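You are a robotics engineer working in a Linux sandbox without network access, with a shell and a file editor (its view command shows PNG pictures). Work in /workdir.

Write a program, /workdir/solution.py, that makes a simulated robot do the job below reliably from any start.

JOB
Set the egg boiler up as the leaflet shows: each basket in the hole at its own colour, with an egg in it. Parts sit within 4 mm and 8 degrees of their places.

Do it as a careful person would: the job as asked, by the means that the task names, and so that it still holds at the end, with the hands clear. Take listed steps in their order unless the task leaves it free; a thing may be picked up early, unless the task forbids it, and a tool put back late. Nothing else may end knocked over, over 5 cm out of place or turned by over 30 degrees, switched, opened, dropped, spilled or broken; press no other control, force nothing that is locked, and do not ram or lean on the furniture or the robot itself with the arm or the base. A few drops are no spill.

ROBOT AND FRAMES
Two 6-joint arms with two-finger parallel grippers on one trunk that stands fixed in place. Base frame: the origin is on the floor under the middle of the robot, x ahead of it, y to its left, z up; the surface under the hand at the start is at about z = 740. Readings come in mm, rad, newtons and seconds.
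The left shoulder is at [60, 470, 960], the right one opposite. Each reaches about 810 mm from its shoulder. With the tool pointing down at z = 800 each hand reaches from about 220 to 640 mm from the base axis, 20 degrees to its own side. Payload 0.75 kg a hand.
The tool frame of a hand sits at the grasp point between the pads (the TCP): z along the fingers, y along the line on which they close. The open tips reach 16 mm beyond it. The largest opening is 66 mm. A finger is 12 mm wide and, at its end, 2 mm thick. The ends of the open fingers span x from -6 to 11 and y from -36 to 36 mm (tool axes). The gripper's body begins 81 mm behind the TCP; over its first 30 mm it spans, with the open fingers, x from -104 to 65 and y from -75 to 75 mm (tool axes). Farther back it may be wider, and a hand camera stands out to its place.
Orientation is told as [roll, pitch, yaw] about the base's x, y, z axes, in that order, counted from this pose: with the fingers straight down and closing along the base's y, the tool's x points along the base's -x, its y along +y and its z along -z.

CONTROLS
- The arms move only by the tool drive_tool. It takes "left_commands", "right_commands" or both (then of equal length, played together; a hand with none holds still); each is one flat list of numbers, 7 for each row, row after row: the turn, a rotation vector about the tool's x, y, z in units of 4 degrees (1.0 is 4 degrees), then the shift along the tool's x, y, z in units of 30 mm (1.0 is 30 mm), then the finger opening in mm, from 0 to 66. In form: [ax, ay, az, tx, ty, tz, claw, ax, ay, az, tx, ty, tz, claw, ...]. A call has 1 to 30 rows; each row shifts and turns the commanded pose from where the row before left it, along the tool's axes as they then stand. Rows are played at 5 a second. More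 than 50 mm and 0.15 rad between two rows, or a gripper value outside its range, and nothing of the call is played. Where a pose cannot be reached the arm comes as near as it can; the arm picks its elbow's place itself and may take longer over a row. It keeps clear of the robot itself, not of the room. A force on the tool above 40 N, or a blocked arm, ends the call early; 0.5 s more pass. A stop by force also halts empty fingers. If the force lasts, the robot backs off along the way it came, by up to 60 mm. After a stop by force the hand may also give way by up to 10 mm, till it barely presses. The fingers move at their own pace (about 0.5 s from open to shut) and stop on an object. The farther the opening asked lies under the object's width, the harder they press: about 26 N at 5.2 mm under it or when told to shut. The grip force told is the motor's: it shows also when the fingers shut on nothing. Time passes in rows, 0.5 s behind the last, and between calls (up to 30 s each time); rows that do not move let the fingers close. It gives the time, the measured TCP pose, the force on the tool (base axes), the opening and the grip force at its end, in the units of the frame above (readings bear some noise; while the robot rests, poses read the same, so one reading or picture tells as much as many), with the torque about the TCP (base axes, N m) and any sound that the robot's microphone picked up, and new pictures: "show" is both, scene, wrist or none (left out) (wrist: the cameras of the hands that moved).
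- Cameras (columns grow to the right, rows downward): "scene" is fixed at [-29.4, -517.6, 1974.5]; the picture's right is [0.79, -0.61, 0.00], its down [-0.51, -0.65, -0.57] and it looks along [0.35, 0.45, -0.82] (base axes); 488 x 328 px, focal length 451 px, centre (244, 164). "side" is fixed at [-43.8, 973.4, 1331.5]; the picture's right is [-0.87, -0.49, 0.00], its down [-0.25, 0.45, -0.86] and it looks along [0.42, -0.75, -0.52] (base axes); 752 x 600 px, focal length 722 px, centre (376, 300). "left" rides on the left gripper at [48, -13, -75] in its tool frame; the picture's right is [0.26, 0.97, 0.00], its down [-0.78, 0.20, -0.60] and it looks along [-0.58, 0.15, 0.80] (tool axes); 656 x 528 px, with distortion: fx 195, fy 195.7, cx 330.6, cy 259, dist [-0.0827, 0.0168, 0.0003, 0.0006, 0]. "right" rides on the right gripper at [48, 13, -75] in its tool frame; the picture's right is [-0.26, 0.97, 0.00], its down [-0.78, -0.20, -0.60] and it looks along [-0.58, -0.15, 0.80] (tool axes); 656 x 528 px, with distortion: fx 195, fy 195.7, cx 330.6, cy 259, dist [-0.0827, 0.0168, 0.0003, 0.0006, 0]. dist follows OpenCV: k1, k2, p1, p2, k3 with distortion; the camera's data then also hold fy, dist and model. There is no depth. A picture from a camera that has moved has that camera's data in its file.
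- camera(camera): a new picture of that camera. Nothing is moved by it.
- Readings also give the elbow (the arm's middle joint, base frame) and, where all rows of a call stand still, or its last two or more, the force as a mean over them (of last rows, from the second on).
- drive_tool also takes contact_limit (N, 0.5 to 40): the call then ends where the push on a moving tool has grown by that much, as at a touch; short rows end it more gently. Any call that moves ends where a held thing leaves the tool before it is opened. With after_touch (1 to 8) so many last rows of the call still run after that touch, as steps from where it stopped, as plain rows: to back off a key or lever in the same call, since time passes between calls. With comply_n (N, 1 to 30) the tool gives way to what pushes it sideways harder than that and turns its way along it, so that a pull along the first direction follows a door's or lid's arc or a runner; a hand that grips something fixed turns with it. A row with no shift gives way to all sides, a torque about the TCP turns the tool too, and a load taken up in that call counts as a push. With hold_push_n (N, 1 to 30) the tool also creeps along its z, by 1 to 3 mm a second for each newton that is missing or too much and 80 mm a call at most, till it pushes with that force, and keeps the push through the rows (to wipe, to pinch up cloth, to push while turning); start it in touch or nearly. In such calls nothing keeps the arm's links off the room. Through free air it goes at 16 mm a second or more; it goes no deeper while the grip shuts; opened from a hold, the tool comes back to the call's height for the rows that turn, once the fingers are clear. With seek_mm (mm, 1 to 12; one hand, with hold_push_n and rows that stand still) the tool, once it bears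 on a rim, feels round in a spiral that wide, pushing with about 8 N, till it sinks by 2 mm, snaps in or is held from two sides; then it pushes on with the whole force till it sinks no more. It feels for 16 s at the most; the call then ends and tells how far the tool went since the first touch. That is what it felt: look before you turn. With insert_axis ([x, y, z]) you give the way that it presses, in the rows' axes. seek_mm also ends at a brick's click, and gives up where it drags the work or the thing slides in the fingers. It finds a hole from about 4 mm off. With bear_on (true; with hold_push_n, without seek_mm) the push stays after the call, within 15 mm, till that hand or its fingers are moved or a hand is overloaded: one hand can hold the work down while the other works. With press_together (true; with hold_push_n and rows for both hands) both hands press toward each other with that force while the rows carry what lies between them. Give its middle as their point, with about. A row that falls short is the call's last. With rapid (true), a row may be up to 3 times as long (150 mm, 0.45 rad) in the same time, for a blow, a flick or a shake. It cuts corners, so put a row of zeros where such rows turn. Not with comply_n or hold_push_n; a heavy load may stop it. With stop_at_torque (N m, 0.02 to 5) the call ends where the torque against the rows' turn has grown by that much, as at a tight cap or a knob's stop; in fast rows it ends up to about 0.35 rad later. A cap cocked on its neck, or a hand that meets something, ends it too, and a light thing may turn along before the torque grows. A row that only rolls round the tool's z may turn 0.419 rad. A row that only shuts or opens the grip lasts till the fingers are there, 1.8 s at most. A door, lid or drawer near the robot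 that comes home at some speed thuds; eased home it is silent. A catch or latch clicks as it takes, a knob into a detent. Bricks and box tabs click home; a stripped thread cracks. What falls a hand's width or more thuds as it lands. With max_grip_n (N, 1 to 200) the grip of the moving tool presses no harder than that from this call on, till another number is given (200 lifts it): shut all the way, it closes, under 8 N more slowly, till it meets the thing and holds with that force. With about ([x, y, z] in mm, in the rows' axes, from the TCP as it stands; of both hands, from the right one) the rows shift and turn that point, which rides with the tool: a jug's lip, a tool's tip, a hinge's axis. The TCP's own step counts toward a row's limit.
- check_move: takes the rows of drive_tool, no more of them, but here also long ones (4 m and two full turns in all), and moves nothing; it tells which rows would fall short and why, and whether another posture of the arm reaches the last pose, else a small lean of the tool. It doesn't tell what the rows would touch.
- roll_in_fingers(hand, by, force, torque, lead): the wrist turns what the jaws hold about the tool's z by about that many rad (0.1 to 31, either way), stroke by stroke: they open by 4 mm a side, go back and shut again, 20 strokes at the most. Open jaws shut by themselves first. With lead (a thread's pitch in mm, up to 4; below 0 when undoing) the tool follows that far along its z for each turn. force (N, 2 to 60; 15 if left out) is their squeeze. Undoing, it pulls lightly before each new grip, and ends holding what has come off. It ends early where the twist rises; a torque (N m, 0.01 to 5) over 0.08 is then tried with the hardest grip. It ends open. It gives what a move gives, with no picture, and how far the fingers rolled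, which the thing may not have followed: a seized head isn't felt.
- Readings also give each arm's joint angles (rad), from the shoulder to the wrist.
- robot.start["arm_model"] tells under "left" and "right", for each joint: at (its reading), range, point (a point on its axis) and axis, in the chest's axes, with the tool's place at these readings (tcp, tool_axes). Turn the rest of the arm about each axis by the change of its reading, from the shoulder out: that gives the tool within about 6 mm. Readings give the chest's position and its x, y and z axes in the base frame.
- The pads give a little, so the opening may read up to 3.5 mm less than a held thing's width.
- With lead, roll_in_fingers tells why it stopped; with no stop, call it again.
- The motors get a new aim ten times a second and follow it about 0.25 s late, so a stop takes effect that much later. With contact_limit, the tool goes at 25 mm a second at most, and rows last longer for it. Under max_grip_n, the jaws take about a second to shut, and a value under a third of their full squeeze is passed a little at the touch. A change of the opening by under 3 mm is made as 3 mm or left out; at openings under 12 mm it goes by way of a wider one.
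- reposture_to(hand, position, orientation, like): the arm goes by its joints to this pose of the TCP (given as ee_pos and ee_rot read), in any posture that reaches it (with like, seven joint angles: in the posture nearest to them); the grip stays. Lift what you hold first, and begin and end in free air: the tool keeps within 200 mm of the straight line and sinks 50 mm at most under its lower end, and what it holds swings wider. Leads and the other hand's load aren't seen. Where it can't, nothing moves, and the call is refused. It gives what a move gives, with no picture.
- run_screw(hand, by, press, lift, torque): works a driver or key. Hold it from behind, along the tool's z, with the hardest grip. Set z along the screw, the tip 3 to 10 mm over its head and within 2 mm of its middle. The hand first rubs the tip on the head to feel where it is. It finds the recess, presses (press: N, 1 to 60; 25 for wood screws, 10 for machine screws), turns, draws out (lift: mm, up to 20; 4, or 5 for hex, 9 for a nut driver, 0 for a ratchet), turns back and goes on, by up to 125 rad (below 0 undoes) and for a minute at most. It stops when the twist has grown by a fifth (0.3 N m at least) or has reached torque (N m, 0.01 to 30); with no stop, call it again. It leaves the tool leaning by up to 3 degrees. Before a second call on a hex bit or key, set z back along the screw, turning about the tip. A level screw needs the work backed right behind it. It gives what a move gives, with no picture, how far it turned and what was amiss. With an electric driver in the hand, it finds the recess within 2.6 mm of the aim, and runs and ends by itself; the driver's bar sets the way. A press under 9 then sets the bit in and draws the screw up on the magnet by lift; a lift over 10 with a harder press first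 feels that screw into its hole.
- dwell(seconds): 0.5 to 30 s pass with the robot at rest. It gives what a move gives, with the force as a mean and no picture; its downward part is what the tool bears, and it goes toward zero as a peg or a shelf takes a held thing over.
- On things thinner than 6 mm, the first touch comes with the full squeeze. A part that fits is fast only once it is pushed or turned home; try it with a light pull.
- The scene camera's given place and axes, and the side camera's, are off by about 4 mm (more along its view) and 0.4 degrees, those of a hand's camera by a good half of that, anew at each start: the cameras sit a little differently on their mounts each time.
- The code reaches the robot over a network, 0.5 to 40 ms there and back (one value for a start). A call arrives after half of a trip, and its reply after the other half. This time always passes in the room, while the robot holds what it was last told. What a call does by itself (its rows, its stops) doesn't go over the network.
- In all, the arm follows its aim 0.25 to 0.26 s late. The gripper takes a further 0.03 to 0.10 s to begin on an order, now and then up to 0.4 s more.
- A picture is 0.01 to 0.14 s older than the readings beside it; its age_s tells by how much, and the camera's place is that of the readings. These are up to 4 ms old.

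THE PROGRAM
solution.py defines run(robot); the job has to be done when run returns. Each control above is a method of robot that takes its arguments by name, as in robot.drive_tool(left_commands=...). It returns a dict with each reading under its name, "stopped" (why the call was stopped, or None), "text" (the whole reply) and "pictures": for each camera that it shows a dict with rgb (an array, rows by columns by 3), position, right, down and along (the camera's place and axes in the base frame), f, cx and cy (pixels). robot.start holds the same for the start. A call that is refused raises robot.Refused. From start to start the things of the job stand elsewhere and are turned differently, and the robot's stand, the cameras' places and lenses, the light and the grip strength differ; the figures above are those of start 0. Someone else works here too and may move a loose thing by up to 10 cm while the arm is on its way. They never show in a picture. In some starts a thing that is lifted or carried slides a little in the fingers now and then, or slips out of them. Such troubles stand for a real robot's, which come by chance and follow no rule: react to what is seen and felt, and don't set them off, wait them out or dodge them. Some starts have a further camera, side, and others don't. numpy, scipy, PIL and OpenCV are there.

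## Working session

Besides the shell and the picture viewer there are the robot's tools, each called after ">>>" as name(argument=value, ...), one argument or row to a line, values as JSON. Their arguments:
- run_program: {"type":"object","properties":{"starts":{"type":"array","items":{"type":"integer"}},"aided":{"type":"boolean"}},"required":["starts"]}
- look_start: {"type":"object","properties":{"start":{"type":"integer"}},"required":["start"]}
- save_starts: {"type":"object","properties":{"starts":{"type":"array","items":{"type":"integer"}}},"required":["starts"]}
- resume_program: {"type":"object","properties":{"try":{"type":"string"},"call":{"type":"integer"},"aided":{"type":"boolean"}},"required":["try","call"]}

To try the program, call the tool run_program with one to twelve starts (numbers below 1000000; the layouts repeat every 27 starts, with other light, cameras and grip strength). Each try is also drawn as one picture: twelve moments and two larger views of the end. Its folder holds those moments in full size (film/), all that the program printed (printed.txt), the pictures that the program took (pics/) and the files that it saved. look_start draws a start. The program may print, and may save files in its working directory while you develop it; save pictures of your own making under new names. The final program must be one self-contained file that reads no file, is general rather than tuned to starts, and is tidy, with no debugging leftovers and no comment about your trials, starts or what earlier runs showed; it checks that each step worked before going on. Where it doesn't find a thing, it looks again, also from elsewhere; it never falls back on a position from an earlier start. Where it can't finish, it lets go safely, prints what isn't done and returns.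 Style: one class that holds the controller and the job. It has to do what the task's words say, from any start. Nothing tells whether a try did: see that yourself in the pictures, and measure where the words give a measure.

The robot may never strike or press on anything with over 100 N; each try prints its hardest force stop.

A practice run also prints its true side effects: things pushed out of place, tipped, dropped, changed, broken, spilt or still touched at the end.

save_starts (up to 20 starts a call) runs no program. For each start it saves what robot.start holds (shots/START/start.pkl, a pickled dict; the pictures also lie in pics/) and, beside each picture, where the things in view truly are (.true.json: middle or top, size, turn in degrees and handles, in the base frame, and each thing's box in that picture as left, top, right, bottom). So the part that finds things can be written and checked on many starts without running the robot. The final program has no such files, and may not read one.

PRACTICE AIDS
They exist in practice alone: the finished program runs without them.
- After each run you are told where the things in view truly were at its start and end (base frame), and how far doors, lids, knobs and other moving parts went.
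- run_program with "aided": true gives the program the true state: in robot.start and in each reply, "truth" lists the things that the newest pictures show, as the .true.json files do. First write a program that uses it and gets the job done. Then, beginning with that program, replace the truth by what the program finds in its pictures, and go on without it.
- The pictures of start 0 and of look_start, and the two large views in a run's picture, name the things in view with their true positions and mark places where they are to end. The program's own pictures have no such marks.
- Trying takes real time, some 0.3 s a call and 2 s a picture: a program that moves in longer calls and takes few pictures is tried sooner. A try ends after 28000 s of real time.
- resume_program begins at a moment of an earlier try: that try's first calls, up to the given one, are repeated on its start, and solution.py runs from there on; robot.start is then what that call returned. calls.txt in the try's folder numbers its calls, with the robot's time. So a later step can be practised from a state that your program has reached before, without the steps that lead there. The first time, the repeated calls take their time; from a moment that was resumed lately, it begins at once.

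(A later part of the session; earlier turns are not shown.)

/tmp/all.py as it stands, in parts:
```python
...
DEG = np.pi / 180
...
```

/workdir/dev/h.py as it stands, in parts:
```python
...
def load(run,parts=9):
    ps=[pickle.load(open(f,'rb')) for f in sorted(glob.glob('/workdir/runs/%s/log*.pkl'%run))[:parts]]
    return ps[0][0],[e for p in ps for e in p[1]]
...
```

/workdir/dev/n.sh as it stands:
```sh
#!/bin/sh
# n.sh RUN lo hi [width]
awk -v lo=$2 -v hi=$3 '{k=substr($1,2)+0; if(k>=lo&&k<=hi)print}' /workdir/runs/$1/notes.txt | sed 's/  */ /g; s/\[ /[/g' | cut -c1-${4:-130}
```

>>> run_program(
  starts=[162,163,164,165,166,167,168,169,170,171,172,173],
  aided=true,
)

```text
start 162: the program ran to its end; ended at 1116 s after 907 calls; force stops 0; side effects: none; picture: runs/019_start162/film.png
truly, at the start (base frame, mm): egg boiler middle [533.0, 197.0, 774.0], turned -82.0 degrees; water pan middle [528.0, 542.0, 775.0], turned -89.0 degrees; basket rack middle [354.0, 554.0, 786.0], turned -81.0 degrees; egg basket middle [348.0, 70.0, 791.0], turned 107.0 degrees; egg basket middle [319.0, -36.0, 791.0], turned -124.0 degrees; egg basket middle [346.0, 326.0, 791.0], turned 38.0 degrees; egg basket middle [373.0, -157.0, 791.0], turned 94.0 degrees; egg basket middle [344.0, 215.0, 791.0], turned 146.0 degrees; egg basket middle [433.0, -58.0, 791.0], turned -171.0 degrees; brown egg middle [517.0, -24.0, 772.0], turned -90.0 degrees; brown egg middle [517.0, -90.0, 772.0], turned -90.0 degrees; brown egg middle [506.0, -235.0, 768.0], turned 33.0 degrees; brown egg middle [583.0, -24.0, 772.0], turned -90.0 degrees; brown egg middle [583.0, -90.0, 772.0], turned -90.0 degrees; brown egg middle [722.0, -169.0, 768.0], turned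 48.0 degrees; egg flat middle [550.0, -90.0, 749.0], turned -90.0 degrees
truly, at the end (base frame, mm): egg boiler middle [533.0, 197.0, 774.0], turned -82.0 degrees; water pan middle [533.0, 197.0, 795.0], turned -82.0 degrees; basket rack middle [534.0, 196.0, 810.0], turned 98.0 degrees; egg basket middle [563.0, 263.0, 815.0], turned -81.0 degrees; egg basket middle [572.0, 200.0, 815.0], turned -84.0 degrees; egg basket middle [581.0, 139.0, 815.0], turned -83.0 degrees; egg basket middle [486.0, 252.0, 815.0], turned 99.0 degrees; egg basket middle [495.0, 191.0, 815.0], turned 98.0 degrees; egg basket middle [505.0, 128.0, 815.0], turned 97.0 degrees; brown egg middle [558.0, 261.0, 796.0], turned -7.0 degrees; brown egg middle [492.0, 253.0, 796.0], turned -156.0 degrees; brown egg middle [509.0, 128.0, 796.0], turned 59.0 degrees; brown egg middle [577.0, 139.0, 796.0], turned 39.0 degrees; brown egg middle [501.0, 192.0, 796.0], turned 26.0 degrees; brown egg middle [566.0, 200.0, 796.0], turned 170.0 degrees

start 163: the program ran to its end; ended at 1255 s after 999 calls; force stops 0; side effects: none; picture: runs/019_start163/film.png
truly, at the start (base frame, mm): egg boiler middle [497.0, 160.0, 774.0], turned 87.0 degrees; water pan middle [514.0, 473.0, 775.0], turned -97.0 degrees; basket rack middle [318.0, 446.0, 786.0], turned -82.0 degrees; egg basket middle [277.0, -111.0, 791.0], turned -169.0 degrees; egg basket middle [366.0, -161.0, 791.0], turned 140.0 degrees; egg basket middle [322.0, 243.0, 791.0], turned -67.0 degrees; egg basket middle [334.0, -277.0, 791.0], turned -40.0 degrees; egg basket middle [335.0, 138.0, 791.0], turned -72.0 degrees; egg basket middle [279.0, 50.0, 791.0], turned -11.0 degrees; brown egg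 middle [467.0, -74.0, 772.0], turned -90.0 degrees; brown egg middle [467.0, -140.0, 772.0], turned -90.0 degrees; brown egg middle [437.0, -297.0, 768.0], turned -7.0 degrees; brown egg middle [618.0, -92.0, 768.0], turned -160.0 degrees; brown egg middle [533.0, -140.0, 772.0], turned -90.0 degrees; brown egg middle [632.0, -236.0, 768.0], turned 161.0 degrees; egg flat middle [500.0, -140.0, 749.0], turned -90.0 degrees
truly, at the end (base frame, mm): egg boiler middle [497.0, 160.0, 774.0], turned 87.0 degrees; water pan middle [497.0, 159.0, 795.0], turned -93.0 degrees; basket rack middle [496.0, 160.0, 810.0], turned 87.0 degrees; egg basket middle [455.0, 99.0, 815.0], turned 86.0 degrees; egg basket middle [458.0, 163.0, 815.0], turned 86.0 degrees; egg basket middle [461.0, 224.0, 815.0], turned 89.0 degrees; egg basket middle [532.0, 95.0, 815.0], turned -93.0 degrees; egg basket middle [535.0, 157.0, 815.0], turned -93.0 degrees; egg basket middle [538.0, 221.0, 815.0], turned -91.0 degrees; brown egg middle [459.0, 98.0, 796.0], turned -27.0 degrees; brown egg middle [466.0, 225.0, 796.0], turned -17.0 degrees; brown egg middle [464.0, 162.0, 796.0], turned 144.0 degrees; brown egg middle [532.0, 221.0, 796.0], turned 53.0 degrees; brown egg middle [527.0, 95.0, 796.0], turned -163.0 degrees; brown egg middle [531.0, 158.0, 796.0], turned -171.0 degrees

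start 164: the program ran to its end; ended at 1085 s after 892 calls; force stops 0; side effects: none; picture: runs/019_start164/film.png
truly, at the start (base frame, mm): egg boiler middle [495.0, 113.0, 774.0], turned -80.0 degrees; water pan middle [554.0, 456.0, 775.0], turned 24.0 degrees; basket rack middle [322.0, 395.0, 786.0], turned -79.0 degrees; egg basket middle [292.0, 11.0, 791.0], turned 173.0 degrees; egg basket middle [321.0, -179.0, 791.0], turned -78.0 degrees; egg basket middle [317.0, 227.0, 791.0], turned -82.0 degrees; egg basket middle [331.0, -313.0, 791.0], turned -112.0 degrees; egg basket middle [285.0, 102.0, 791.0], turned 146.0 degrees; egg basket middle [330.0, -102.0, 791.0], turned -101.0 degrees; brown egg middle [444.0, -90.0, 772.0], turned -96.0 degrees; brown egg middle [437.0, -156.0, 772.0], turned -96.0 degrees; brown egg middle [436.0, -304.0, 768.0], turned 174.0 degrees; brown egg middle [613.0, -107.0, 768.0], turned 39.0 degrees; brown egg middle [666.0, -190.0, 768.0], turned -29.0 degrees; brown egg middle [618.0, -293.0, 768.0], turned 149.0 degrees; egg flat middle [470.0, -159.0, 749.0], turned -96.0 degrees
truly, at the end (base frame, mm): egg boiler middle [495.0, 113.0, 774.0], turned -80.0 degrees; water pan middle [494.0, 113.0, 795.0], turned 100.0 degrees; basket rack middle [494.0, 112.0, 810.0], turned 99.0 degrees; egg basket middle [523.0, 180.0, 815.0], turned -82.0 degrees; egg basket middle [532.0, 117.0, 815.0], turned -79.0 degrees; egg basket middle [541.0, 56.0, 815.0], turned -79.0 degrees; egg basket middle [446.0, 169.0, 815.0], turned 99.0 degrees; egg basket middle [455.0, 106.0, 815.0], turned 99.0 degrees; egg basket middle [465.0, 44.0, 815.0], turned 99.0 degrees; brown egg middle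 [518.0, 179.0, 796.0], turned 172.0 degrees; brown egg middle [536.0, 55.0, 796.0], turned -141.0 degrees; brown egg middle [471.0, 46.0, 796.0], turned 32.0 degrees; brown egg middle [451.0, 169.0, 796.0], turned 24.0 degrees; brown egg middle [527.0, 117.0, 796.0], turned 138.0 degrees; brown egg middle [460.0, 108.0, 796.0], turned 60.0 degrees

start 165: the program ran to its end; ended at 1045 s after 842 calls; force stops 0; side effects: none; picture: runs/019_start165/film.png
truly, at the start (base frame, mm): egg boiler middle [531.0, 234.0, 774.0], turned -100.0 degrees; water pan middle [674.0, 534.0, 775.0], turned -174.0 degrees; basket rack middle [416.0, 531.0, 786.0], turned -68.0 degrees; egg basket middle [333.0, 95.0, 791.0], turned 82.0 degrees; egg basket middle [366.0, -134.0, 791.0], turned -103.0 degrees; egg basket middle [350.0, 285.0, 791.0], turned 15.0 degrees; egg basket middle [333.0, -221.0, 791.0], turned -41.0 degrees; egg basket middle [327.0, 182.0, 791.0], turned -74.0 degrees; egg basket middle [399.0, -23.0, 791.0], turned -152.0 degrees; brown egg middle [515.0, 7.0, 772.0], turned -86.0 degrees; brown egg middle [477.0, -77.0, 768.0], turned 90.0 degrees; brown egg middle [468.0, -234.0, 768.0], turned 165.0 degrees; brown egg middle [605.0, 68.0, 763.0], turned -149.0 degrees; brown egg middle [630.0, -62.0, 768.0], turned 83.0 degrees; brown egg middle [566.0, -205.0, 768.0], turned -174.0 degrees; egg flat middle [553.0, -56.0, 749.0], turned -86.0 degrees
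truly, at the end (base frame, mm): egg boiler middle [532.0, 234.0, 774.0], turned -100.0 degrees; water pan middle [534.0, 232.0, 795.0], turned 80.0 degrees; basket rack middle [532.0, 233.0, 810.0], turned 80.0 degrees; egg basket middle [581.0, 287.0, 815.0], turned -100.0 degrees; egg basket middle [571.0, 226.0, 815.0], turned -103.0 degrees; egg basket middle [559.0, 164.0, 815.0], turned -101.0 degrees; egg basket middle [504.0, 302.0, 815.0], turned 80.0 degrees; egg basket middle [494.0, 240.0, 815.0], turned 79.0 degrees; egg basket middle [483.0, 178.0, 815.0], turned 79.0 degrees; brown egg middle [576.0, 287.0, 796.0], turned -18.0 degrees; brown egg middle [555.0, 164.0, 796.0], turned -126.0 degrees; brown egg middle [566.0, 226.0, 796.0], turned 63.0 degrees; brown egg middle [508.0, 302.0, 796.0], turned -15.0 degrees; brown egg middle [489.0, 178.0, 796.0], turned 19.0 degrees; brown egg middle [498.0, 239.0, 796.0], turned 151.0 degrees

start 166: the program ran to its end; ended at 1987 s after 1401 calls; force stops 0; side effects: none; picture: runs/019_start166/film.png
truly, at the start (base frame, mm): egg boiler middle [524.0, 40.0, 774.0], turned 4.0 degrees; water pan middle [688.0, 402.0, 775.0], turned 132.0 degrees; basket rack middle [382.0, 307.0, 786.0], turned 67.0 degrees; egg basket middle [318.0, -91.0, 791.0], turned -96.0 degrees; egg basket middle [426.0, -274.0, 791.0], turned 171.0 degrees; egg basket middle [319.0, 126.0, 791.0], turned -85.0 degrees; egg basket middle [312.0, -285.0, 791.0], turned -23.0 degrees; egg basket middle [329.0, 43.0, 791.0], turned -137.0 degrees; egg basket middle [413.0, -144.0, 791.0], turned 17.0 degrees; brown egg middle [517.0, -174.0, 772.0], turned -90.0 degrees; brown egg middle [517.0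, -240.0, 772.0], turned -90.0 degrees; brown egg middle [582.0, -400.0, 768.0], turned -140.0 degrees; brown egg middle [652.0, -149.0, 768.0], turned -107.0 degrees; brown egg middle [712.0, -250.0, 768.0], turned 5.0 degrees; brown egg middle [659.0, -357.0, 768.0], turned -111.0 degrees; egg flat middle [550.0, -240.0, 749.0], turned -90.0 degrees
truly, at the end (base frame, mm): egg boiler middle [524.0, 40.0, 774.0], turned 4.0 degrees; water pan middle [523.0, 41.0, 795.0], turned -176.0 degrees; basket rack middle [524.0, 41.0, 810.0], turned -177.0 degrees; egg basket middle [459.0, 76.0, 815.0], turned 5.0 degrees; egg basket middle [523.0, 79.0, 815.0], turned 3.0 degrees; egg basket middle [586.0, 83.0, 815.0], turned 0.0 degrees; egg basket middle [464.0, -2.0, 815.0], turned -175.0 degrees; egg basket middle [527.0, 2.0, 815.0], turned -174.0 degrees; egg basket middle [589.0, 5.0, 815.0], turned -176.0 degrees; brown egg middle [460.0, 70.0, 796.0], turned -179.0 degrees; brown egg middle [427.0, 246.0, 761.0], turned -15.0 degrees; brown egg middle [531.0, 218.0, 768.0], turned 34.0 degrees; brown egg middle [587.0, 77.0, 796.0], turned 152.0 degrees; brown egg middle [463.0, 2.0, 796.0], turned 73.0 degrees; brown egg middle [298.0, 200.0, 768.0], turned -172.0 degrees; leaflet middle [816.0, 17.0, 873.0], turned -95.0 degrees
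    ~~~~~~~~~~~~~~~~~^^^^^^^^^^^^^
  File "solution.py", line 1709, in call
    if len(self.log) > 1400: raise KeyboardInterrupt
                             ^^^^^^^^^^^^^^^^^^^^^^^
KeyboardInterrupt

start 167: the program did not end by itself; ended at 723 s after 571 calls; force stops 0; side effects: none; picture: runs/019_start167/film.png
truly, at the start (base frame, mm): egg boiler middle [448.0, 185.0, 774.0], turned -90.0 degrees; water pan middle [501.0, 455.0, 775.0], turned -93.0 degrees; basket rack middle [302.0, 519.0, 786.0], turned -94.0 degrees; egg basket middle [295.0, 102.0, 791.0], turned 50.0 degrees; egg basket middle [329.0, -101.0, 791.0], turned -91.0 degrees; egg basket middle [305.0, 362.0, 791.0], turned -84.0 degrees; egg basket middle [302.0, -227.0, 791.0], turned 26.0 degrees; egg basket middle [279.0, 200.0, 791.0], turned -90.0 degrees; egg basket middle [343.0, 0.0, 791.0], turned 144.0 degrees; brown egg middle [438.0, 35.0, 764.0], turned -157.0 degrees; brown egg middle [467.0, -90.0, 772.0], turned -90.0 degrees; brown egg middle [474.0, -243.0, 768.0], turned 27.0 degrees; brown egg middle [533.0, -24.0, 772.0], turned -90.0 degrees; brown egg middle [651.0, -61.0, 768.0], turned -147.0 degrees; brown egg middle [603.0, -157.0, 768.0], turned 174.0 degrees; egg flat middle [500.0, -90.0, 749.0], turned -90.0 degrees
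truly, at the end (base frame, mm): egg boiler middle [448.0, 185.0, 774.0], turned -90.0 degrees; water pan middle [447.0, 185.0, 795.0], turned -89.0 degrees; basket rack middle [448.0, 185.0, 810.0], turned -90.0 degrees; egg basket middle [488.0, 249.0, 815.0], turned -87.0 degrees; egg basket middle [487.0, 184.0, 815.0], turned -91.0 degrees; egg basket middle [487.0, 122.0, 815.0], turned -89.0 degrees; egg basket middle [411.0, 248.0, 815.0], turned 90.0 degrees; egg basket middle [410.0, 185.0, 815.0], turned 90.0 degrees; egg basket middle [409.0, 123.0, 815.0], turned 89.0 degrees; brown egg middle [483.0, 248.0, 796.0], turned -32.0 degrees; brown egg middle [416.0, 248.0, 796.0], turned -179.0 degrees; brown egg middle [474.0, -243.0, 768.0], turned 27.0 degrees; brown egg middle [482.0, 122.0, 796.0], turned -117.0 degrees; brown egg middle [651.0, -61.0, 768.0], turned -147.0 degrees; brown egg middle [603.0, -157.0, 768.0], turned 174.0 degrees; leaflet middle [707.0, 212.0, 873.0], turned -93.0 degrees

start 168: the program ran to its end; ended at 1322 s after 1002 calls; force stops 0; side effects: none; picture: runs/019_start168/film.png
truly, at the start (base frame, mm): egg boiler middle [539.0, 179.0, 774.0], turned -171.0 degrees; water pan middle [551.0, 437.0, 775.0], turned -84.0 degrees; basket rack middle [364.0, 453.0, 786.0], turned -97.0 degrees; egg basket middle [333.0, 56.0, 791.0], turned -87.0 degrees; egg basket middle [406.0, -128.0, 791.0], turned -113.0 degrees; egg basket middle [310.0, 271.0, 791.0], turned -83.0 degrees; egg basket middle [324.0, -219.0, 791.0], turned -70.0 degrees; egg basket middle [328.0, 150.0, 791.0], turned -97.0 degrees; egg basket middle [369.0, -43.0, 791.0], turned 163.0 degrees; brown egg middle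 [581.0, 16.0, 768.0], turned 169.0 degrees; brown egg middle [517.0, -140.0, 772.0], turned -90.0 degrees; brown egg middle [496.0, -303.0, 768.0], turned -83.0 degrees; brown egg middle [650.0, -120.0, 768.0], turned 70.0 degrees; brown egg middle [583.0, -140.0, 772.0], turned -90.0 degrees; brown egg middle [611.0, -288.0, 761.0], turned -2.0 degrees; paddle wheel middle [380.0, -855.0, 760.0], turned -90.0 degrees
truly, at the end (base frame, mm): egg boiler middle [539.0, 179.0, 774.0], turned -171.0 degrees; water pan middle [539.0, 179.0, 795.0], turned -171.0 degrees; basket rack middle [540.0, 179.0, 810.0], turned 10.0 degrees; egg basket middle [608.0, 151.0, 815.0], turned -172.0 degrees; egg basket middle [547.0, 141.0, 815.0], turned -170.0 degrees; egg basket middle [485.0, 129.0, 815.0], turned -169.0 degrees; egg basket middle [595.0, 227.0, 815.0], turned 9.0 degrees; egg basket middle [533.0, 216.0, 815.0], turned 9.0 degrees; egg basket middle [471.0, 207.0, 815.0], turned 9.0 degrees; brown egg middle [608.0, 156.0, 796.0], turned -46.0 degrees; brown egg middle [484.0, 134.0, 796.0], turned -157.0 degrees; brown egg middle [534.0, 211.0, 796.0], turned -33.0 degrees; brown egg middle [472.0, 202.0, 796.0], turned 14.0 degrees; brown egg middle [597.0, 222.0, 796.0], turned 123.0 degrees; brown egg middle [546.0, 146.0, 796.0], turned -118.0 degrees

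start 169: the program ran to its end; ended at 1946 s after 1401 calls; force stops 0; side effects: eb egg4 is still touched; picture: runs/019_start169/film.png
truly, at the start (base frame, mm): egg boiler middle [539.0, 152.0, 774.0], turned -96.0 degrees; water pan middle [567.0, 452.0, 775.0], turned 84.0 degrees; basket rack middle [371.0, 413.0, 786.0], turned 101.0 degrees; egg basket middle [380.0, 66.0, 791.0], turned -92.0 degrees; egg basket middle [330.0, -162.0, 791.0], turned -56.0 degrees; egg basket middle [302.0, 236.0, 791.0], turned -94.0 degrees; egg basket middle [372.0, -315.0, 791.0], turned 6.0 degrees; egg basket middle [344.0, 154.0, 791.0], turned 175.0 degrees; egg basket middle [349.0, -78.0, 791.0], turned -83.0 degrees; brown egg middle [493.0, -27.0, 768.0], turned 159.0 degrees; brown egg middle [506.0, -137.0, 772.0], turned -87.0 degrees; brown egg middle [471.0, -267.0, 768.0], turned -160.0 degrees; brown egg middle [614.0, -65.0, 768.0], turned -67.0 degrees; brown egg middle [572.0, -133.0, 772.0], turned -87.0 degrees; brown egg middle [656.0, -178.0, 768.0], turned -30.0 degrees; egg flat middle [539.0, -135.0, 749.0], turned -87.0 degrees
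truly, at the end (base frame, mm): egg boiler middle [539.0, 152.0, 774.0], turned -96.0 degrees; water pan middle [539.0, 153.0, 795.0], turned 85.0 degrees; basket rack middle [537.0, 156.0, 810.0], turned 85.0 degrees; egg basket middle [582.0, 215.0, 815.0], turned -89.0 degrees; egg basket middle [576.0, 151.0, 815.0], turned -97.0 degrees; egg basket middle [505.0, 182.0, 806.0], turned -10.0 degrees; egg basket middle [503.0, 222.0, 815.0], turned 81.0 degrees; egg basket middle [499.0, 159.0, 815.0], turned 74.0 degrees; egg basket middle [493.0, 96.0, 815.0], turned 85.0 degrees; brown egg middle [576.0, 215.0, 796.0], turned -4.0 degrees; brown egg middle [511.0, 167.0, 804.0], turned -38.0 degrees; brown egg middle [384.0, 164.0, 768.0], turned -54.0 degrees; brown egg middle [509.0, 225.0, 834.0], turned 92.0 degrees; brown egg middle [319.0, 275.0, 768.0], turned 124.0 degrees; brown egg middle [321.0, -61.0, 760.0], turned -87.0 degrees; leaflet middle [783.0, 85.0, 873.0], turned -91.0 degrees
~~~~~~~~~~~^^^^^^^^^^^^^^^^^^^^^^^
  File "solution.py", line 1709, in call
    if len(self.log) > 1400: raise KeyboardInterrupt
                             ^^^^^^^^^^^^^^^^^^^^^^^
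KeyboardInterrupt

start 170: the program ran to its end; ended at 992 s after 809 calls; force stops 0; side effects: none; picture: runs/019_start170/film.png
truly, at the start (base frame, mm): egg boiler middle [534.0, 241.0, 774.0], turned -72.0 degrees; water pan middle [582.0, 555.0, 775.0], turned 90.0 degrees; basket rack middle [375.0, 526.0, 786.0], turned -109.0 degrees; egg basket middle [338.0, 123.0, 791.0], turned 159.0 degrees; egg basket middle [338.0, -40.0, 791.0], turned 151.0 degrees; egg basket middle [323.0, 358.0, 791.0], turned -147.0 degrees; egg basket middle [461.0, -195.0, 791.0], turned -173.0 degrees; egg basket middle [308.0, 258.0, 791.0], turned -78.0 degrees; egg basket middle [389.0, 41.0, 791.0], turned -95.0 degrees; brown egg middle [533.0, 36.0, 772.0], turned -88.0 degrees; brown egg middle [536.0, -30.0, 772.0], turned -88.0 degrees; brown egg middle [385.0, -129.0, 768.0], turned -167.0 degrees; brown egg middle [599.0, 38.0, 772.0], turned -88.0 degrees; brown egg middle [601.0, -28.0, 772.0], turned -88.0 degrees; brown egg middle [538.0, -225.0, 768.0], turned -100.0 degrees; egg flat middle [569.0, -29.0, 749.0], turned -88.0 degrees
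truly, at the end (base frame, mm): egg boiler middle [534.0, 241.0, 774.0], turned -72.0 degrees; water pan middle [534.0, 241.0, 795.0], turned 108.0 degrees; basket rack middle [533.0, 241.0, 810.0], turned -72.0 degrees; egg basket middle [552.0, 312.0, 815.0], turned -73.0 degrees; egg basket middle [571.0, 252.0, 815.0], turned -72.0 degrees; egg basket middle [589.0, 192.0, 815.0], turned -72.0 degrees; egg basket middle [477.0, 289.0, 815.0], turned 107.0 degrees; egg basket middle [497.0, 229.0, 815.0], turned 108.0 degrees; egg basket middle [515.0, 170.0, 815.0], turned 108.0 degrees; brown egg middle [548.0, 311.0, 796.0], turned 9.0 degrees; brown egg middle [520.0, 172.0, 796.0], turned 172.0 degrees; brown egg middle [584.0, 190.0, 796.0], turned -174.0 degrees; brown egg middle [482.0, 291.0, 796.0], turned 170.0 degrees; brown egg middle [566.0, 251.0, 796.0], turned 2.0 degrees; brown egg middle [501.0, 231.0, 796.0], turned 82.0 degrees

start 171: the program ran to its end; ended at 1181 s after 965 calls; force stops 0; side effects: none; picture: runs/019_start171/film.png
truly, at the start (base frame, mm): egg boiler middle [533.0, 59.0, 774.0], turned -76.0 degrees; water pan middle [635.0, 421.0, 775.0], turned 103.0 degrees; basket rack middle [391.0, 449.0, 786.0], turned -116.0 degrees; egg basket middle [330.0, -54.0, 791.0], turned -92.0 degrees; egg basket middle [335.0, -242.0, 791.0], turned 169.0 degrees; egg basket middle [311.0, 156.0, 791.0], turned -74.0 degrees; egg basket middle [369.0, -335.0, 791.0], turned -103.0 degrees; egg basket middle [344.0, 79.0, 791.0], turned -180.0 degrees; egg basket middle [416.0, -155.0, 791.0], turned -156.0 degrees; brown egg middle [516.0, -176.0, 772.0], turned -92.0 degrees; brown egg middle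 [513.0, -242.0, 772.0], turned -92.0 degrees; brown egg middle [552.0, -413.0, 768.0], turned -118.0 degrees; brown egg middle [690.0, -197.0, 768.0], turned 159.0 degrees; brown egg middle [579.0, -245.0, 772.0], turned -92.0 degrees; brown egg middle [700.0, -280.0, 768.0], turned 169.0 degrees; egg flat middle [546.0, -244.0, 749.0], turned -92.0 degrees
truly, at the end (base frame, mm): egg boiler middle [533.0, 59.0, 774.0], turned -76.0 degrees; water pan middle [534.0, 57.0, 795.0], turned 104.0 degrees; basket rack middle [532.0, 58.0, 810.0], turned 103.0 degrees; egg basket middle [554.0, 129.0, 815.0], turned -76.0 degrees; egg basket middle [570.0, 66.0, 815.0], turned -79.0 degrees; egg basket middle [584.0, 7.0, 815.0], turned -76.0 degrees; egg basket middle [480.0, 110.0, 815.0], turned 103.0 degrees; egg basket middle [495.0, 49.0, 815.0], turned 103.0 degrees; egg basket middle [510.0, -12.0, 815.0], turned 105.0 degrees; brown egg middle [550.0, 127.0, 796.0], turned -37.0 degrees; brown egg middle [579.0, 6.0, 796.0], turned -38.0 degrees; brown egg middle [500.0, 50.0, 796.0], turned 162.0 degrees; brown egg middle [515.0, -10.0, 796.0], turned 150.0 degrees; brown egg middle [485.0, 111.0, 796.0], turned 37.0 degrees; brown egg middle [566.0, 66.0, 796.0], turned 28.0 degrees

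start 172: the program ran to its end; ended at 1115 s after 838 calls; force stops 0; side effects: none; picture: runs/019_start172/film.png
truly, at the start (base frame, mm): egg boiler middle [477.0, 181.0, 774.0], turned -96.0 degrees; water pan middle [557.0, 532.0, 775.0], turned 83.0 degrees; basket rack middle [322.0, 502.0, 786.0], turned -110.0 degrees; egg basket middle [315.0, 89.0, 791.0], turned -95.0 degrees; egg basket middle [347.0, -127.0, 791.0], turned -150.0 degrees; egg basket middle [270.0, 310.0, 791.0], turned -156.0 degrees; egg basket middle [295.0, -252.0, 791.0], turned -144.0 degrees; egg basket middle [307.0, 192.0, 791.0], turned 73.0 degrees; egg basket middle [313.0, -9.0, 791.0], turned 82.0 degrees; brown egg middle [460.0, -15.0, 772.0], turned -94.0 degrees; brown egg middle [522.0, -84.0, 772.0], turned -39.0 degrees; brown egg middle [451.0, -256.0, 768.0], turned -99.0 degrees; brown egg middle [593.0, -33.0, 768.0], turned 41.0 degrees; brown egg middle [624.0, -126.0, 768.0], turned -10.0 degrees; brown egg middle [534.0, -265.0, 768.0], turned 78.0 degrees; egg flat middle [489.0, -83.0, 749.0], turned -94.0 degrees
truly, at the end (base frame, mm): egg boiler middle [477.0, 181.0, 774.0], turned -96.0 degrees; water pan middle [477.0, 179.0, 795.0], turned 84.0 degrees; basket rack middle [477.0, 180.0, 810.0], turned -95.0 degrees; egg basket middle [522.0, 239.0, 815.0], turned -95.0 degrees; egg basket middle [581.0, 52.0, 767.0], turned -46.0 degrees; egg basket middle [510.0, 113.0, 815.0], turned -93.0 degrees; egg basket middle [444.0, 247.0, 815.0], turned 84.0 degrees; egg basket middle [438.0, 184.0, 815.0], turned 84.0 degrees; egg basket middle [432.0, 122.0, 815.0], turned 83.0 degrees; brown egg middle [517.0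, 240.0, 796.0], turned -42.0 degrees; brown egg middle [506.0, 113.0, 796.0], turned -49.0 degrees; brown egg middle [361.0, -25.0, 768.0], turned -138.0 degrees; brown egg middle [449.0, 247.0, 796.0], turned 88.0 degrees; brown egg middle [438.0, 122.0, 796.0], turned 28.0 degrees; brown egg middle [442.0, 184.0, 796.0], turned -133.0 degrees
Not done: yellow is not in its place in rack.
Not done: egg 1 is not in its place in yellow.

start 173: the program ran to its end; ended at 1275 s after 1021 calls; force stops 0; side effects: none; picture: runs/019_start173/film.png
truly, at the start (base frame, mm): egg boiler middle [488.0, 200.0, 774.0], turned -95.0 degrees; water pan middle [571.0, 546.0, 775.0], turned -178.0 degrees; basket rack middle [330.0, 515.0, 786.0], turned -80.0 degrees; egg basket middle [305.0, 106.0, 791.0], turned -87.0 degrees; egg basket middle [358.0, -110.0, 791.0], turned 104.0 degrees; egg basket middle [279.0, 282.0, 791.0], turned -106.0 degrees; egg basket middle [348.0, -261.0, 791.0], turned 61.0 degrees; egg basket middle [326.0, 196.0, 791.0], turned -117.0 degrees; egg basket middle [374.0, 17.0, 791.0], turned 167.0 degrees; brown egg middle [467.0, -24.0, 772.0], turned -90.0 degrees; brown egg middle [467.0, -90.0, 772.0], turned -90.0 degrees; brown egg middle [456.0, -232.0, 768.0], turned -115.0 degrees; brown egg middle [576.0, 27.0, 768.0], turned 13.0 degrees; brown egg middle [697.0, -82.0, 768.0], turned 95.0 degrees; brown egg middle [612.0, -179.0, 761.0], turned -89.0 degrees; egg flat middle [500.0, -90.0, 749.0], turned -90.0 degrees
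truly, at the end (base frame, mm): egg boiler middle [488.0, 200.0, 774.0], turned -95.0 degrees; water pan middle [489.0, 199.0, 795.0], turned 85.0 degrees; basket rack middle [486.0, 199.0, 810.0], turned 85.0 degrees; egg basket middle [531.0, 258.0, 815.0], turned -94.0 degrees; egg basket middle [525.0, 197.0, 815.0], turned -94.0 degrees; egg basket middle [520.0, 133.0, 815.0], turned -94.0 degrees; egg basket middle [454.0, 265.0, 815.0], turned 85.0 degrees; egg basket middle [449.0, 203.0, 815.0], turned 85.0 degrees; egg basket middle [443.0, 141.0, 815.0], turned 86.0 degrees; brown egg middle [527.0, 257.0, 796.0], turned -27.0 degrees; brown egg middle [459.0, 265.0, 796.0], turned 17.0 degrees; brown egg middle [449.0, 141.0, 796.0], turned 64.0 degrees; brown egg middle [516.0, 132.0, 796.0], turned 136.0 degrees; brown egg middle [454.0, 202.0, 796.0], turned 72.0 degrees; brown egg middle [519.0, 197.0, 796.0], turned 18.0 degrees
```

```bash
cd /workdir; ls -la runs/019_start167 runs/019_start166 | head -40; tail -5 runs/019_start167/notes.txt | cut -c1-200; tail -3 runs/019_start167/calls.txt | cut -c1-200; cat runs/019_start167/printed.txt; free -m; uptime
```

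```text
runs/019_start166:
total 109108
drwxr-xr-x  4 agent agent     4096 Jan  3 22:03 .
drwxr-xr-x 96 agent agent     4096 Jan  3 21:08 ..
-rw-r--r--  1 agent agent    31246 Jan  1  1970 calls.txt
drwxr-xr-x  2 agent agent     4096 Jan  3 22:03 film
-rw-r--r--  1 agent agent  1474526 Jan  1  1970 film.png
-rw-r--r--  1 agent agent 20392198 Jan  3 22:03 log0.pkl
-rw-r--r--  1 agent agent 20339775 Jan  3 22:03 log1.pkl
-rw-r--r--  1 agent agent 20342301 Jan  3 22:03 log2.pkl
-rw-r--r--  1 agent agent 18694538 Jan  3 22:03 log3.pkl
-rw-r--r--  1 agent agent 18068846 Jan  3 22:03 log4.pkl
-rw-r--r--  1 agent agent 12079670 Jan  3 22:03 log5.pkl
-rw-r--r--  1 agent agent   127964 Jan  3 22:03 notes.txt
drwxr-xr-x  2 agent agent    36864 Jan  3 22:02 pics
-rw-r--r--  1 agent agent      201 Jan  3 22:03 printed.txt
-rw-r--r--  1 agent agent    90604 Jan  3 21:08 solution.py

runs/019_start167:
total 1604
drwxr-xr-x  4 agent agent    4096 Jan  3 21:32 .
drwxr-xr-x 96 agent agent    4096 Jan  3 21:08 ..
-rw-r--r--  1 agent agent   12183 Jan  1  1970 calls.txt
drwxr-xr-x  2 agent agent    4096 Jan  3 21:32 film
-rw-r--r--  1 agent agent 1433910 Jan  1  1970 film.png
-rw-r--r--  1 agent agent   53939 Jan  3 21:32 notes.txt
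drwxr-xr-x  2 agent agent   20480 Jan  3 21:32 pics
-rw-r--r--  1 agent agent       0 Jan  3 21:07 printed.txt
-rw-r--r--  1 agent agent   90604 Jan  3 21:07 solution.py
[567 718] hop l z801 err [ 0.4 -0.2 -0.3] [-0.1 -0.2  0. ] trim [ 1.2 -0.8  1.5]
[568 719] hop l z807 err [-0.3  0.3 -1.7] [0.1 0.  0.1] trim [ 0.8 -0.6  1.8]
[569 720] hop l z819 err [-0.8 -0.2 -0.9] [0.5 0.3 0. ] trim [ 1.  -0.9  3.2]
[571 723] look left boil:126/0.79 pan:48/0.65 rack:90/0.76 red:28/0.79 yell:43/0.79 gree:21/0.77 blue:52/0.56 egg2:27/0.72 egg4:10/0.57 egg5:8/0.79 egg6:24/0.80 whit:18/0.62
[571 723] released egg 2 [417.6 250.6 767.8] [3.1 0.2 0.3 0. ] 0.72
569 720.5 s drive_tool
570 722.6 s drive_tool
571 722.6 s camera
               total        used        free      shared  buff/cache   available
Mem:            3987         364        3011          13         844        3622
Swap:              0           0           0
 22:07:03 up  1:46,  0 users,  load average: 0.17, 0.20, 0.60
```

```bash
cd /workdir && cat dev/sum.py; python3 dev/sum.py 019 172 | cut -c1-200 | head -70
```

```text
import sys,re
# compact story of a run's notes: sum.py RUN starts [skip names]
skip=sys.argv[3].split(',') if len(sys.argv)>3 else []
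for st in sys.argv[2].split(','):
    out=[];cur=None
    for l in open('/workdir/runs/%s_start%s/notes.txt'%(sys.argv[1],st)):
        m=re.match(r'\[(\d+) (\d+)\] (\S+) ?(.*)',l)
        if not m: continue
        k,t,w,r=m.groups();r=r.replace('egg ','e');nums=[float(x) for x in re.findall(r'-?\d+\.\d*',r)]
        if w=='route':
            a=r.split();cur=a[0]
            if cur not in skip: out.append('\n %s %s>%s %s%s c%.0f'%(k,a[0],a[1][:3],a[2][0].upper(),a[4],float(a[3])))
        elif w in('seek',): out.append('SEEK@%s(%s)'%(k,r))
        elif cur in skip: continue
        elif w=='place': out.append('P' if 'None' not in r else 'T')
        elif w=='bottom':
            if max(map(abs,nums[:3]))>2.5 or nums[3]>7: out.append('b@%s(%.0f,%.0f,%.0f|%.0f)'%(k,*nums[:4]))
        elif w=='slid':
            if max(map(abs,nums[4:7]))>4: out.append('slid@%s(%.0f,%.0f,%.0f)'%(k,*nums[4:7]))
        elif w=='released':
            if nums[3]<20: out.append('ok(%.1f,%.0f)'%(nums[3],nums[6]))
        elif w in('SETBACK','STOP','CRASH','REFUSED','SOUND'): out.append('%s@%s(%s)'%(w[:4],k,r[:40]))
        elif w=='inspect': out.append('insp@%s(%s)'%(k,r.split()[0]))
        elif w=='review': out.append('rev(%s)'%r)
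    txt=' '.join(out)
    if skip==['q']: txt='\n'.join(l for l in txt.split('\n') if re.search('SETB|SEEK|STOP|CRAS|SOUN|slid',l) or not l.strip());txt=re.sub(r' rev\([^)]*\)','',txt)
    print('==',st,'calls',k,'t',t,txt)
== 172 calls 837 t 1110 
 19 pan>boi L3 c2 SETB@22(pan does not show as expected) SEEK@22(pan False 95.12 0.08) 
 28 pan>boi L3 c2 P ok(0.6,0) 
 66 rack>pan L12 c0 P b@101(0,-1,0|7) ok(0.9,0) 
 108 red>rac L12 c0 P ok(0.9,1) 
 146 yellow>rac L22 c2 b@156(-0,0,-3|-4) P STOP@164(clock: 232.4left_ee_pos: [523.9, 98.1, 9) SETB@164(stopped in row 15 (left hand): the held ) SEEK@164(yellow True 81.10 0.80) SEEK@190(e5 False 25.1
 203 yellow>rac L12 cinf SETB@203(there is no way to move it) 
 209 yellow>rac L12 cinf SETB@209(there is no way to move it) 
 215 yellow>rac L12 cinf SETB@215(there is no way to move it) 
 221 yellow>rac L12 cinf SETB@221(there is no way to move it) 
 221 green>rac L12 c0 P ok(2.4,1) 
 258 blue>rac R12 c3 T 
 293 blue>rac L12 c0 P ok(1.1,0) 
 330 white>rac L12 c0 P ok(0.7,0) 
 368 purple>rac L12 c0 P ok(0.5,1) 
 405 e3>red L43 c4 P ok(0.5,0) 
 445 e6>gre R43 c7 T 
 483 e6>gre L43 c3 P ok(2.1,0) 
 524 e5>blu R43 c13 T insp@566(e5) 
 566 e5>blu R43 c9 T 
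 601 e5>blu L43 c4 P ok(0.7,0) 
 641 e4>pur R43 c7 b@653(-2,-1,-3|-3) T 
 680 e4>pur L43 c3 P ok(1.2,0) 
 720 e2>whi R43 c5 T 
 756 e1>whi R43 c5 T 
 790 e2>whi L43 c2 P ok(1.4,0) rev(e1 2.15 36.51 0.82) rev(e2 1.48 67.62 0.77) rev(e3 0.84 66.67 0.76) rev(e4 1.85 76.43 0.74) rev(e5 1.98 79.54 0.76) rev(e6 2.71 77.51 0.78)
```

```bash
cd /workdir && python3 dev/sum.py 019 166,169 | cut -c1-260 | awk 'NR>0' | grep -v "^ [0-9]* \(pan\|rack\|red\|yellow\|blue\|white\|purple\)>.* c[0-9] \(T\|P ok([0-9.,]*)\) *$"
```

```text
== 166 calls 1401 t 1987 
 19 pan>boi L3 c5 P slid@49(-12,-0,-2) SETB@49(the place has changed) 
 53 pan>boi L3 c3 T b@64(1,-0,5|12) 
 110 rack>pan L12 c1 P b@144(1,-0,1|7) ok(0.6,0) 
 187 yellow>rac R12 c3 T b@218(1,2,3|8) 
 267 green>rac L12 c1 P ok(1.4,1) 
 344 white>rac R12 c1 P b@380(1,1,2|10) ok(1.7,1) 
 495 e6>red R43 c7 T 
 532 e6>red L43 c6 b@544(-1,2,-3|-3) P ok(1.3,0) 
 572 e4>gre R43 c17 T b@606(0,1,0|7) 
 613 e4>gre L43 c14 SETB@616(e4 does not show as expected) SEEK@616(e4 False 38.65 0.05) insp@624(e4) SEEK@624(e5 False 5.29 0.64) insp@630(e5) 
 630 e4>gre L43 c19 T SEEK@667(rack False 0.00 0.00) 
 673 e5>gre R43 c18 b@687(-1,-1,-3|-3) T STOP@695(clock: 910.6left_ee_pos: [333.2, 471.0, ) SETB@695(stopped in row 4 (right hand): the held ) SEEK@695(e5 True 40.94 0.74) insp@712(e5) SEEK@712(rack False 0.00 0.00) 
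 719 e5>gre R43 c19 T b@750(1,2,1|8) 
 757 e5>gre L43 c14 P SETB@783(the place has changed) 
 787 e5>gre L43 c14 P ok(1.2,0) 
 809 e3>blu R43 c9 T 
 847 e3>blu L43 c4 P ok(1.8,0) 
 889 e1>pur R43 c13 T 
 926 e1>pur L43 c10 T 
 966 e1>pur L43 c10 P b@997(3,-1,15|13) SETB@997(it does not go in) SEEK@1001(green False 17.00 0.14) 
 1009 e1>pur L43 c10 T SETB@1032(e1 does not show as expected) SEEK@1036(e1 False 45.97 0.06) insp@1043(e1) 
 1043 e2>pur R43 c14 T 
 1081 e2>pur L43 c10 T slid@1113(1,1,-5) SETB@1113(the place has changed) 
 1117 e2>pur L43 c10 T SETB@1137(e2 does not show as expected) SEEK@1137(e2 False 46.45 0.08) insp@1144(e2) 
 1144 e2>pur L43 c15 P b@1174(3,6,14|7) SETB@1174(it does not go in) 
 1178 e2>pur L43 c12 T SETB@1198(e2 does not show as expected) SEEK@1198(e2 False 45.66 0.06) insp@1205(e2) 
 1205 e2>pur L43 c16 T 
 1241 e1>pur L43 c14 b@1252(3,-2,4|9) T 
 1278 yellow>rac L12 c0 P b@1297(-0,-1,2|7) ok(1.2,6) 
 1330 e4>pur L43 c10 P SETB@1361(the place has changed) SEEK@1365(green False 25.00 0.29) 
 1373 e4>pur L43 c10 T SETB@1395(e4 does not show as expected) SEEK@1395(e4 False 45.27 0.08) CRAS@1401(Traceback (most recent call last):  File)
== 169 calls 1401 t 1946 
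 19 pan>boi L3 c2 P b@51(1,0,4|9) ok(2.1,0) 
 58 rack>pan L12 c0 P b@94(1,0,1|8) ok(1.6,0) 
 177 green>rac L22 c2 P ok(0.8,2) 
 214 blue>rac R12 c3 slid@228(-0,-4,-1) T 
 290 white>rac L12 c0 P b@324(1,-0,2|9) ok(1.6,1) 
 331 purple>rac L12 c1 b@342(-0,1,-7|-6) P ok(1.6,3) 
 371 e6>red R43 c7 b@382(-2,-2,-3|-3) T 
 408 e6>red L43 c4 P ok(2.1,0) 
 452 e3>gre R43 c7 T 
 488 e3>gre L43 c4 P SETB@531(e3 does not show as expected) SEEK@531(green False 46.74 0.22) SEEK@594(e3 False 0.00 0.00) 
 658 e4>blu R43 c8 slid@677(-7,0,1) T slid@679(9,-2,-1) SETB@679(the place has changed) SEEK@679(red False 0.00 0.00) SEEK@696(yellow False 27.22 0.20) T b@726(0,3,1|5) 
 733 e5>blu R43 c9 T 
 769 e4>blu R43 c8 b@779(-1,-3,-1|-1) T SEEK@804(e5 False 19.06 0.15) insp@811(e5) 
 811 e5>blu L43 c5 T SEEK@846(e4 False 0.00 0.00) insp@853(e4) 
 853 e4>blu L43 c5 T SEEK@889(e5 False 20.25 0.13) insp@896(e5) 
 896 e1>blu R43 c8 T 
 933 e1>blu L43 c5 T 
 976 yellow>rac L22 c2 slid@989(-0,1,-4) P ok(0.8,1) 
 1026 e1>blu L43 c6 T 
 1064 e2>blu R43 c9 b@1076(-1,-1,-5|-5) slid@1079(2,-5,3) T b@1100(1,2,1|8) 
 1107 e2>blu L43 c7 T 
 1145 e2>blu L43 c7 P slid@1181(-3,-2,-9) b@1181(3,-3,1|9) SETB@1188(e2 does not show as expected) SEEK@1192(e2 False 35.46 0.24) insp@1199(e2) SEEK@1199(white False 55.58 0.43) 
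 1205 e2>blu L51 c18 b@1218(-1,-3,0|0) T b@1238(1,-2,2|7) SEEK@1245(boiler False 21.00 0.28) SEEK@1251(green False 54.51 0.23) 
 1314 e4>blu L43 c6 P slid@1344(-1,3,-4) b@1346(3,-3,11|8) SETB@1346(it does not go in) T 
 1368 e4>blu L43 c6 P slid@1398(6,1,-6) SETB@1398(the place has changed) CRAS@1401(Traceback (most recent call last):  File)
```

```bash
cd /workdir && dev/n.sh 019_start169 500 533 190; cat dev/hist.py; python3 dev/hist.py 019_start169 510 535 | cut -c1-220
```

```text
[500 615] width 40.80 8.30 [-0.9 2.6 -0.8 -0.3 -0.2 -0.3]
[501 615] slid egg 3 0.35 0.68 0.09 0.42 [-0.4 1.5 0.7 1.5 0.3 -0.4]
[501 615] look left egg3:42/0.68 egg4:4/0.78 flat:69/0.78
[502 617] hop l z745 err [-1.1 2. -5.6] [0.5 0.3 -0.1] trim [4.2 0.1 -1.4]
[503 618] hop l z751 err [0.2 1.7 -0.8] [0.5 -0. -0. ] trim [4.9 -1.3 4. ]
[504 619] hop l z763 err [1.5 -0. 0.2] [0.2 -0.3 0.1] trim [4.2 -1.9 4.6]
[506 621] look left egg3:43/0.74 egg4:13/0.69 egg5:9/0.78 flat:125/0.78
[506 621] place 2.88 green [0. 0. 4.] slide 2.66
[508 624] look left boil:40/0.73 pan:38/0.65 rack:144/0.78 red:38/0.81 yell:57/0.73 gree:55/0.83 purp:40/0.86 egg1:24/0.82 egg3:43/0.69 egg4:8/0.82 egg5:11/0.84 egg6:28/0.65 flat:168/0.74 wh
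[510 626] look left boil:21/0.87 pan:32/0.67 rack:144/0.75 red:30/0.82 yell:56/0.74 gree:52/0.82 purp:44/0.85 egg1:18/0.65 egg3:43/0.69 egg5:3/0.83 egg6:25/0.61 flat:141/0.74 whit:22/0.71
[512 628] look left pan:26/0.73 rack:138/0.72 red:12/0.86 yell:46/0.74 gree:41/0.60 purp:46/0.81 egg1:12/0.70 egg3:43/0.67 egg6:13/0.60 flat:109/0.71 whit:22/0.74
[514 630] look left pan:25/0.72 rack:116/0.72 red:9/0.74 yell:33/0.68 gree:36/0.64 purp:48/0.79 egg1:8/0.68 egg3:43/0.66 egg6:7/0.58 flat:78/0.66 whit:24/0.70
[516 631] look left pan:28/0.70 rack:104/0.69 yell:26/0.56 gree:43/0.59 purp:44/0.81 egg1:5/0.62 egg3:42/0.66 flat:54/0.66 whit:24/0.67
[517 632] hop l z784 err [0.2 -0.7 1.8] [-0.4 -0.8 0. ] trim [1.9 -2.3 0.5]
[518 633] hop l z780 err [-1. -0.6 1.1] [-0.4 -0.8 0.1] trim [0.9 -1.1 -1.4]
[519 633] look left pan:17/0.72 rack:95/0.62 yell:22/0.68 gree:42/0.56 purp:44/0.77 egg3:42/0.69 flat:33/0.68 whit:20/0.63
[520 635] hop l z775 err [0. 0.9 0.5] [-0.1 -1.5 0.6] trim [1.4 -0.8 -2.4]
[521 636] hop l z769 err [-0.3 1.3 0.7] [-0. -1.4 0.7] trim [1.1 -1.7 -2.7]
[522 636] hop l z767 err [1.2 -0.1 1. ] [-0.6 -1.6 0.6] trim [1.4 -2.5 -3.3]
[523 637] hop l z767 err [1.2 0.4 -0.1] [-0.7 -1.5 0.5] trim [0.1 -2.2 -4.4]
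[524 637] look left pan:14/0.71 rack:85/0.59 yell:22/0.64 gree:41/0.56 purp:40/0.80 egg3:34/0.66 whit:18/0.73
[524 637] bottom [-0.4 1. -1. ] -0.10 [0.1 -2.2 -4.4] [-3.4, 1.6, 3.6]
[526 639] look left pan:16/0.68 rack:80/0.61 yell:22/0.70 gree:41/0.56 purp:40/0.79 egg3:38/0.63 whit:18/0.77
[527 641] hop l z804 err [-1.4 -1.2 -2.6] [0.6 0.1 -0. ] trim [-0.1 -2.3 -4.1]
[528 642] hop l z810 err [-2.4 -0. -6.8] [1.1 0.2 -0.2] trim [1. -1.1 -1.4]
[529 643] hop l z822 err [-1.6 1.1 -1.9] [1.2 0.4 -0. ] trim [2.3 -1.3 5.1]
[531 645] look left boil:37/0.65 pan:42/0.53 rack:133/0.69 red:31/0.83 yell:57/0.75 gree:46/0.22 purp:44/0.84 egg1:25/0.76 egg3:33/0.17 egg4:4/0.75 egg5:6/0.85 egg6:24/0.63 flat:156/0.74 whi
[531 645] SETBACK egg 3 does not show as expected
[531 645] seek green False 46.74 0.22
[533 647] look left boil:77/0.74 pan:61/0.60 rack:184/0.74 red:51/0.83 yell:50/0.74 gree:45/0.19 blue:19/0.87 purp:83/0.78 egg1:9/0.74 egg3:28/0.18 egg4:8/0.68 egg6:35/0.74 flat:101/0.76 whi
from h import *
# history of true changes
first,L=load(sys.argv[1]);lo,hi=(int(sys.argv[2]),int(sys.argv[3])) if len(sys.argv)>2 else (0,9999);seen=set()
for k,r in enumerate([first]+[e.get('reply',{}) for e in L]):
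    out=[]
    for t in r.get('truth',[]):
        key=(t['name'],*t['centre'],t['yaw'],t['tilt'])
        if key not in seen and t['name'] in ('egg boiler','water pan','basket rack','egg basket','brown egg','egg flat') and (t['foot_top_z'][0]<775 or len(sys.argv)>4): out.append('%s(%d,%d) z%.1f y%d t%d'%(t['name'].split()[1],*t['centre'][:2],t['foot_top_z'][0],t['yaw'],t['tilt']))
        seen.add(key)
    if out and lo<=k<=hi: print(k,*out)
521 egg(565,88) z771.0 y-123 t1
522 rack(538,152) z764.0 y85 t0 basket(572,85) z764.0 y-95 t0 basket(506,219) z764.0 y83 t0 egg(566,87) z770.0 y-123 t2
525 basket(571,84) z763.0 y-94 t2 egg(566,85) z768.0 y-123 t2
527 rack(541,151) z764.0 y85 t0 basket(584,211) z764.0 y-95 t0 basket(579,149) z764.0 y-96 t0 basket(580,84) z764.0 y-84 t8 basket(507,217) z764.0 y78 t0 basket(501,154) z764.0 y79 t0 basket(496,91) z764.0 y82 t0 egg(579
528 basket(580,85) z765.0 y-83 t9 egg(573,84) z771.0 y-116 t9
```

```bash
cd /workdir && export OMP_NUM_THREADS=1 OPENBLAS_NUM_THREADS=1 && python3 dev/hist.py 019_start169 500 535 a | cut -c1-330; cat dev/show.py; python3 - <<'E'
import sys; sys.path.insert(0,'dev')
from h import *
f,L=load('019_start169',3)
for k in range(519,531):
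    e=L[k];r=e['reply'];print(k+1,e['call'],r['left_gripper_width'],r['left_grasp_force'],r['left_ee_pos'],np.array(r['left_ee_rot'])/DEG,r['left_ft_force'], e['args'].get('left_commands',[0])[-1])
E
python3 dev/show.py 019_start169 499,501,524,526,531,533 1 0
```

```text
500 egg(309,-57) z740.0 y-168 t0
502 egg(308,-55) z740.0 y-169 t1
503 egg(309,-56) z751.0 y-168 t0
504 egg(310,-57) z763.0 y-168 t0
505 egg(309,-57) z788.0 y-168 t1
507 egg(561,86) z882.0 y-122 t2
509 egg(560,87) z855.0 y-124 t0
511 egg(561,87) z826.0 y-124 t1
513 egg(562,90) z810.0 y-124 t2
514 egg(562,90) z810.0 y-124 t2
515 egg(562,89) z792.0 y-123 t2
517 egg(564,87) z786.0 y-123 t2
518 egg(564,87) z782.0 y-123 t2
520 egg(565,88) z776.0 y-123 t1
521 egg(565,88) z771.0 y-123 t1
522 rack(538,152) z764.0 y85 t0 basket(572,85) z764.0 y-95 t0 basket(506,219) z764.0 y83 t0 egg(566,87) z770.0 y-123 t2
525 basket(571,84) z763.0 y-94 t2 egg(566,85) z768.0 y-123 t2
527 rack(541,151) z764.0 y85 t0 basket(584,211) z764.0 y-95 t0 basket(579,149) z764.0 y-96 t0 basket(580,84) z764.0 y-84 t8 basket(507,217) z764.0 y78 t0 basket(501,154) z764.0 y79 t0 basket(496,91) z764.0 y82 t0 egg(579,212) z766.0 y-10 t5 egg(573,83) z770.0 y-115 t8
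528 basket(580,85) z765.0 y-83 t9 egg(573,84) z771.0 y-116 t9
529 basket(581,86) z781.0 y-82 t11 egg(573,85) z784.0 y-114 t22
530 basket(582,84) z852.0 y-82 t10 egg(574,83) z855.0 y-114 t22
532 basket(582,112) z884.0 y-84 t14 egg(573,113) z890.0 y-115 t24
534 basket(486,61) z854.0 y-19 t18 egg(490,56) z860.0 y-55 t20
from h import *
# show.py run calls [scale] [crop]
first,L=load(sys.argv[1]);ims=[];sc=float(sys.argv[3]) if len(sys.argv)>3 else 1
crop=list(map(int,sys.argv[4].split(','))) if len(sys.argv)>4 else [0,0,656,460]
for k in sys.argv[2].split(','):
    e=L[abs(int(k))-1];c=list(e['reply']['pictures'])[0];im=pic(e['reply'],c)['rgb']
    im=np.pad(im,((0,300),(0,300),(0,0)));im=cv2.resize((255*(im/255.)**.75).astype(np.uint8),None,fx=sc,fy=sc,interpolation=cv2.INTER_CUBIC)
    if 'edges' in e and int(k)>0:
        for u,q in zip(*e['edges']): cv2.circle(im,tuple(int(x) for x in (u+.5)*sc),1 if sc>1.2 else 0,(0,255,255) if q>.5 else (255,0,255),-1)
    x0,y0,x1,y1=[int(v*sc) for v in crop];im=im[y0:y1,x0:x1].copy();cv2.putText(im,k,(3,14),0,.5,(255,255,0),1);ims.append(im)
save('show',tile(ims,min(len(ims),max(1,1700//ims[0].shape[1]))))
520 drive_tool 40.8 8.2 [567.4, 89.2, 810.0] [ -2.52 -19.94 -44.52] [1.4, -1.0, 1.1] 0.0
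521 drive_tool 40.8 8.6 [567.1, 89.5, 804.8] [ -2.52 -19.82 -44.52] [-0.1, -0.1, 1.3] 0.0
522 drive_tool 40.8 8.1 [568.8, 88.7, 803.7] [ -2.81 -20.4  -44.29] [-0.6, 1.2, 3.5] 0.0
523 drive_tool 40.8 7.8 [568.9, 88.5, 803.5] [ -2.86 -20.45 -44.52] [-3.4, 1.6, 3.6] 0.0Traceback (most recent call last):
  File "<stdin>", line 5, in <module>
KeyError: 'left_gripper_width'
Traceback (most recent call last):
  File "/workdir/dev/show.py", line 10, in <module>
    x0,y0,x1,y1=[int(v*sc) for v in crop];im=im[y0:y1,x0:x1].copy();cv2.putText(im,k,(3,14),0,.5,(255,255,0),1);ims.append(im)
    ^^^^^^^^^^^
ValueError: not enough values to unpack (expected 4, got 1)
```

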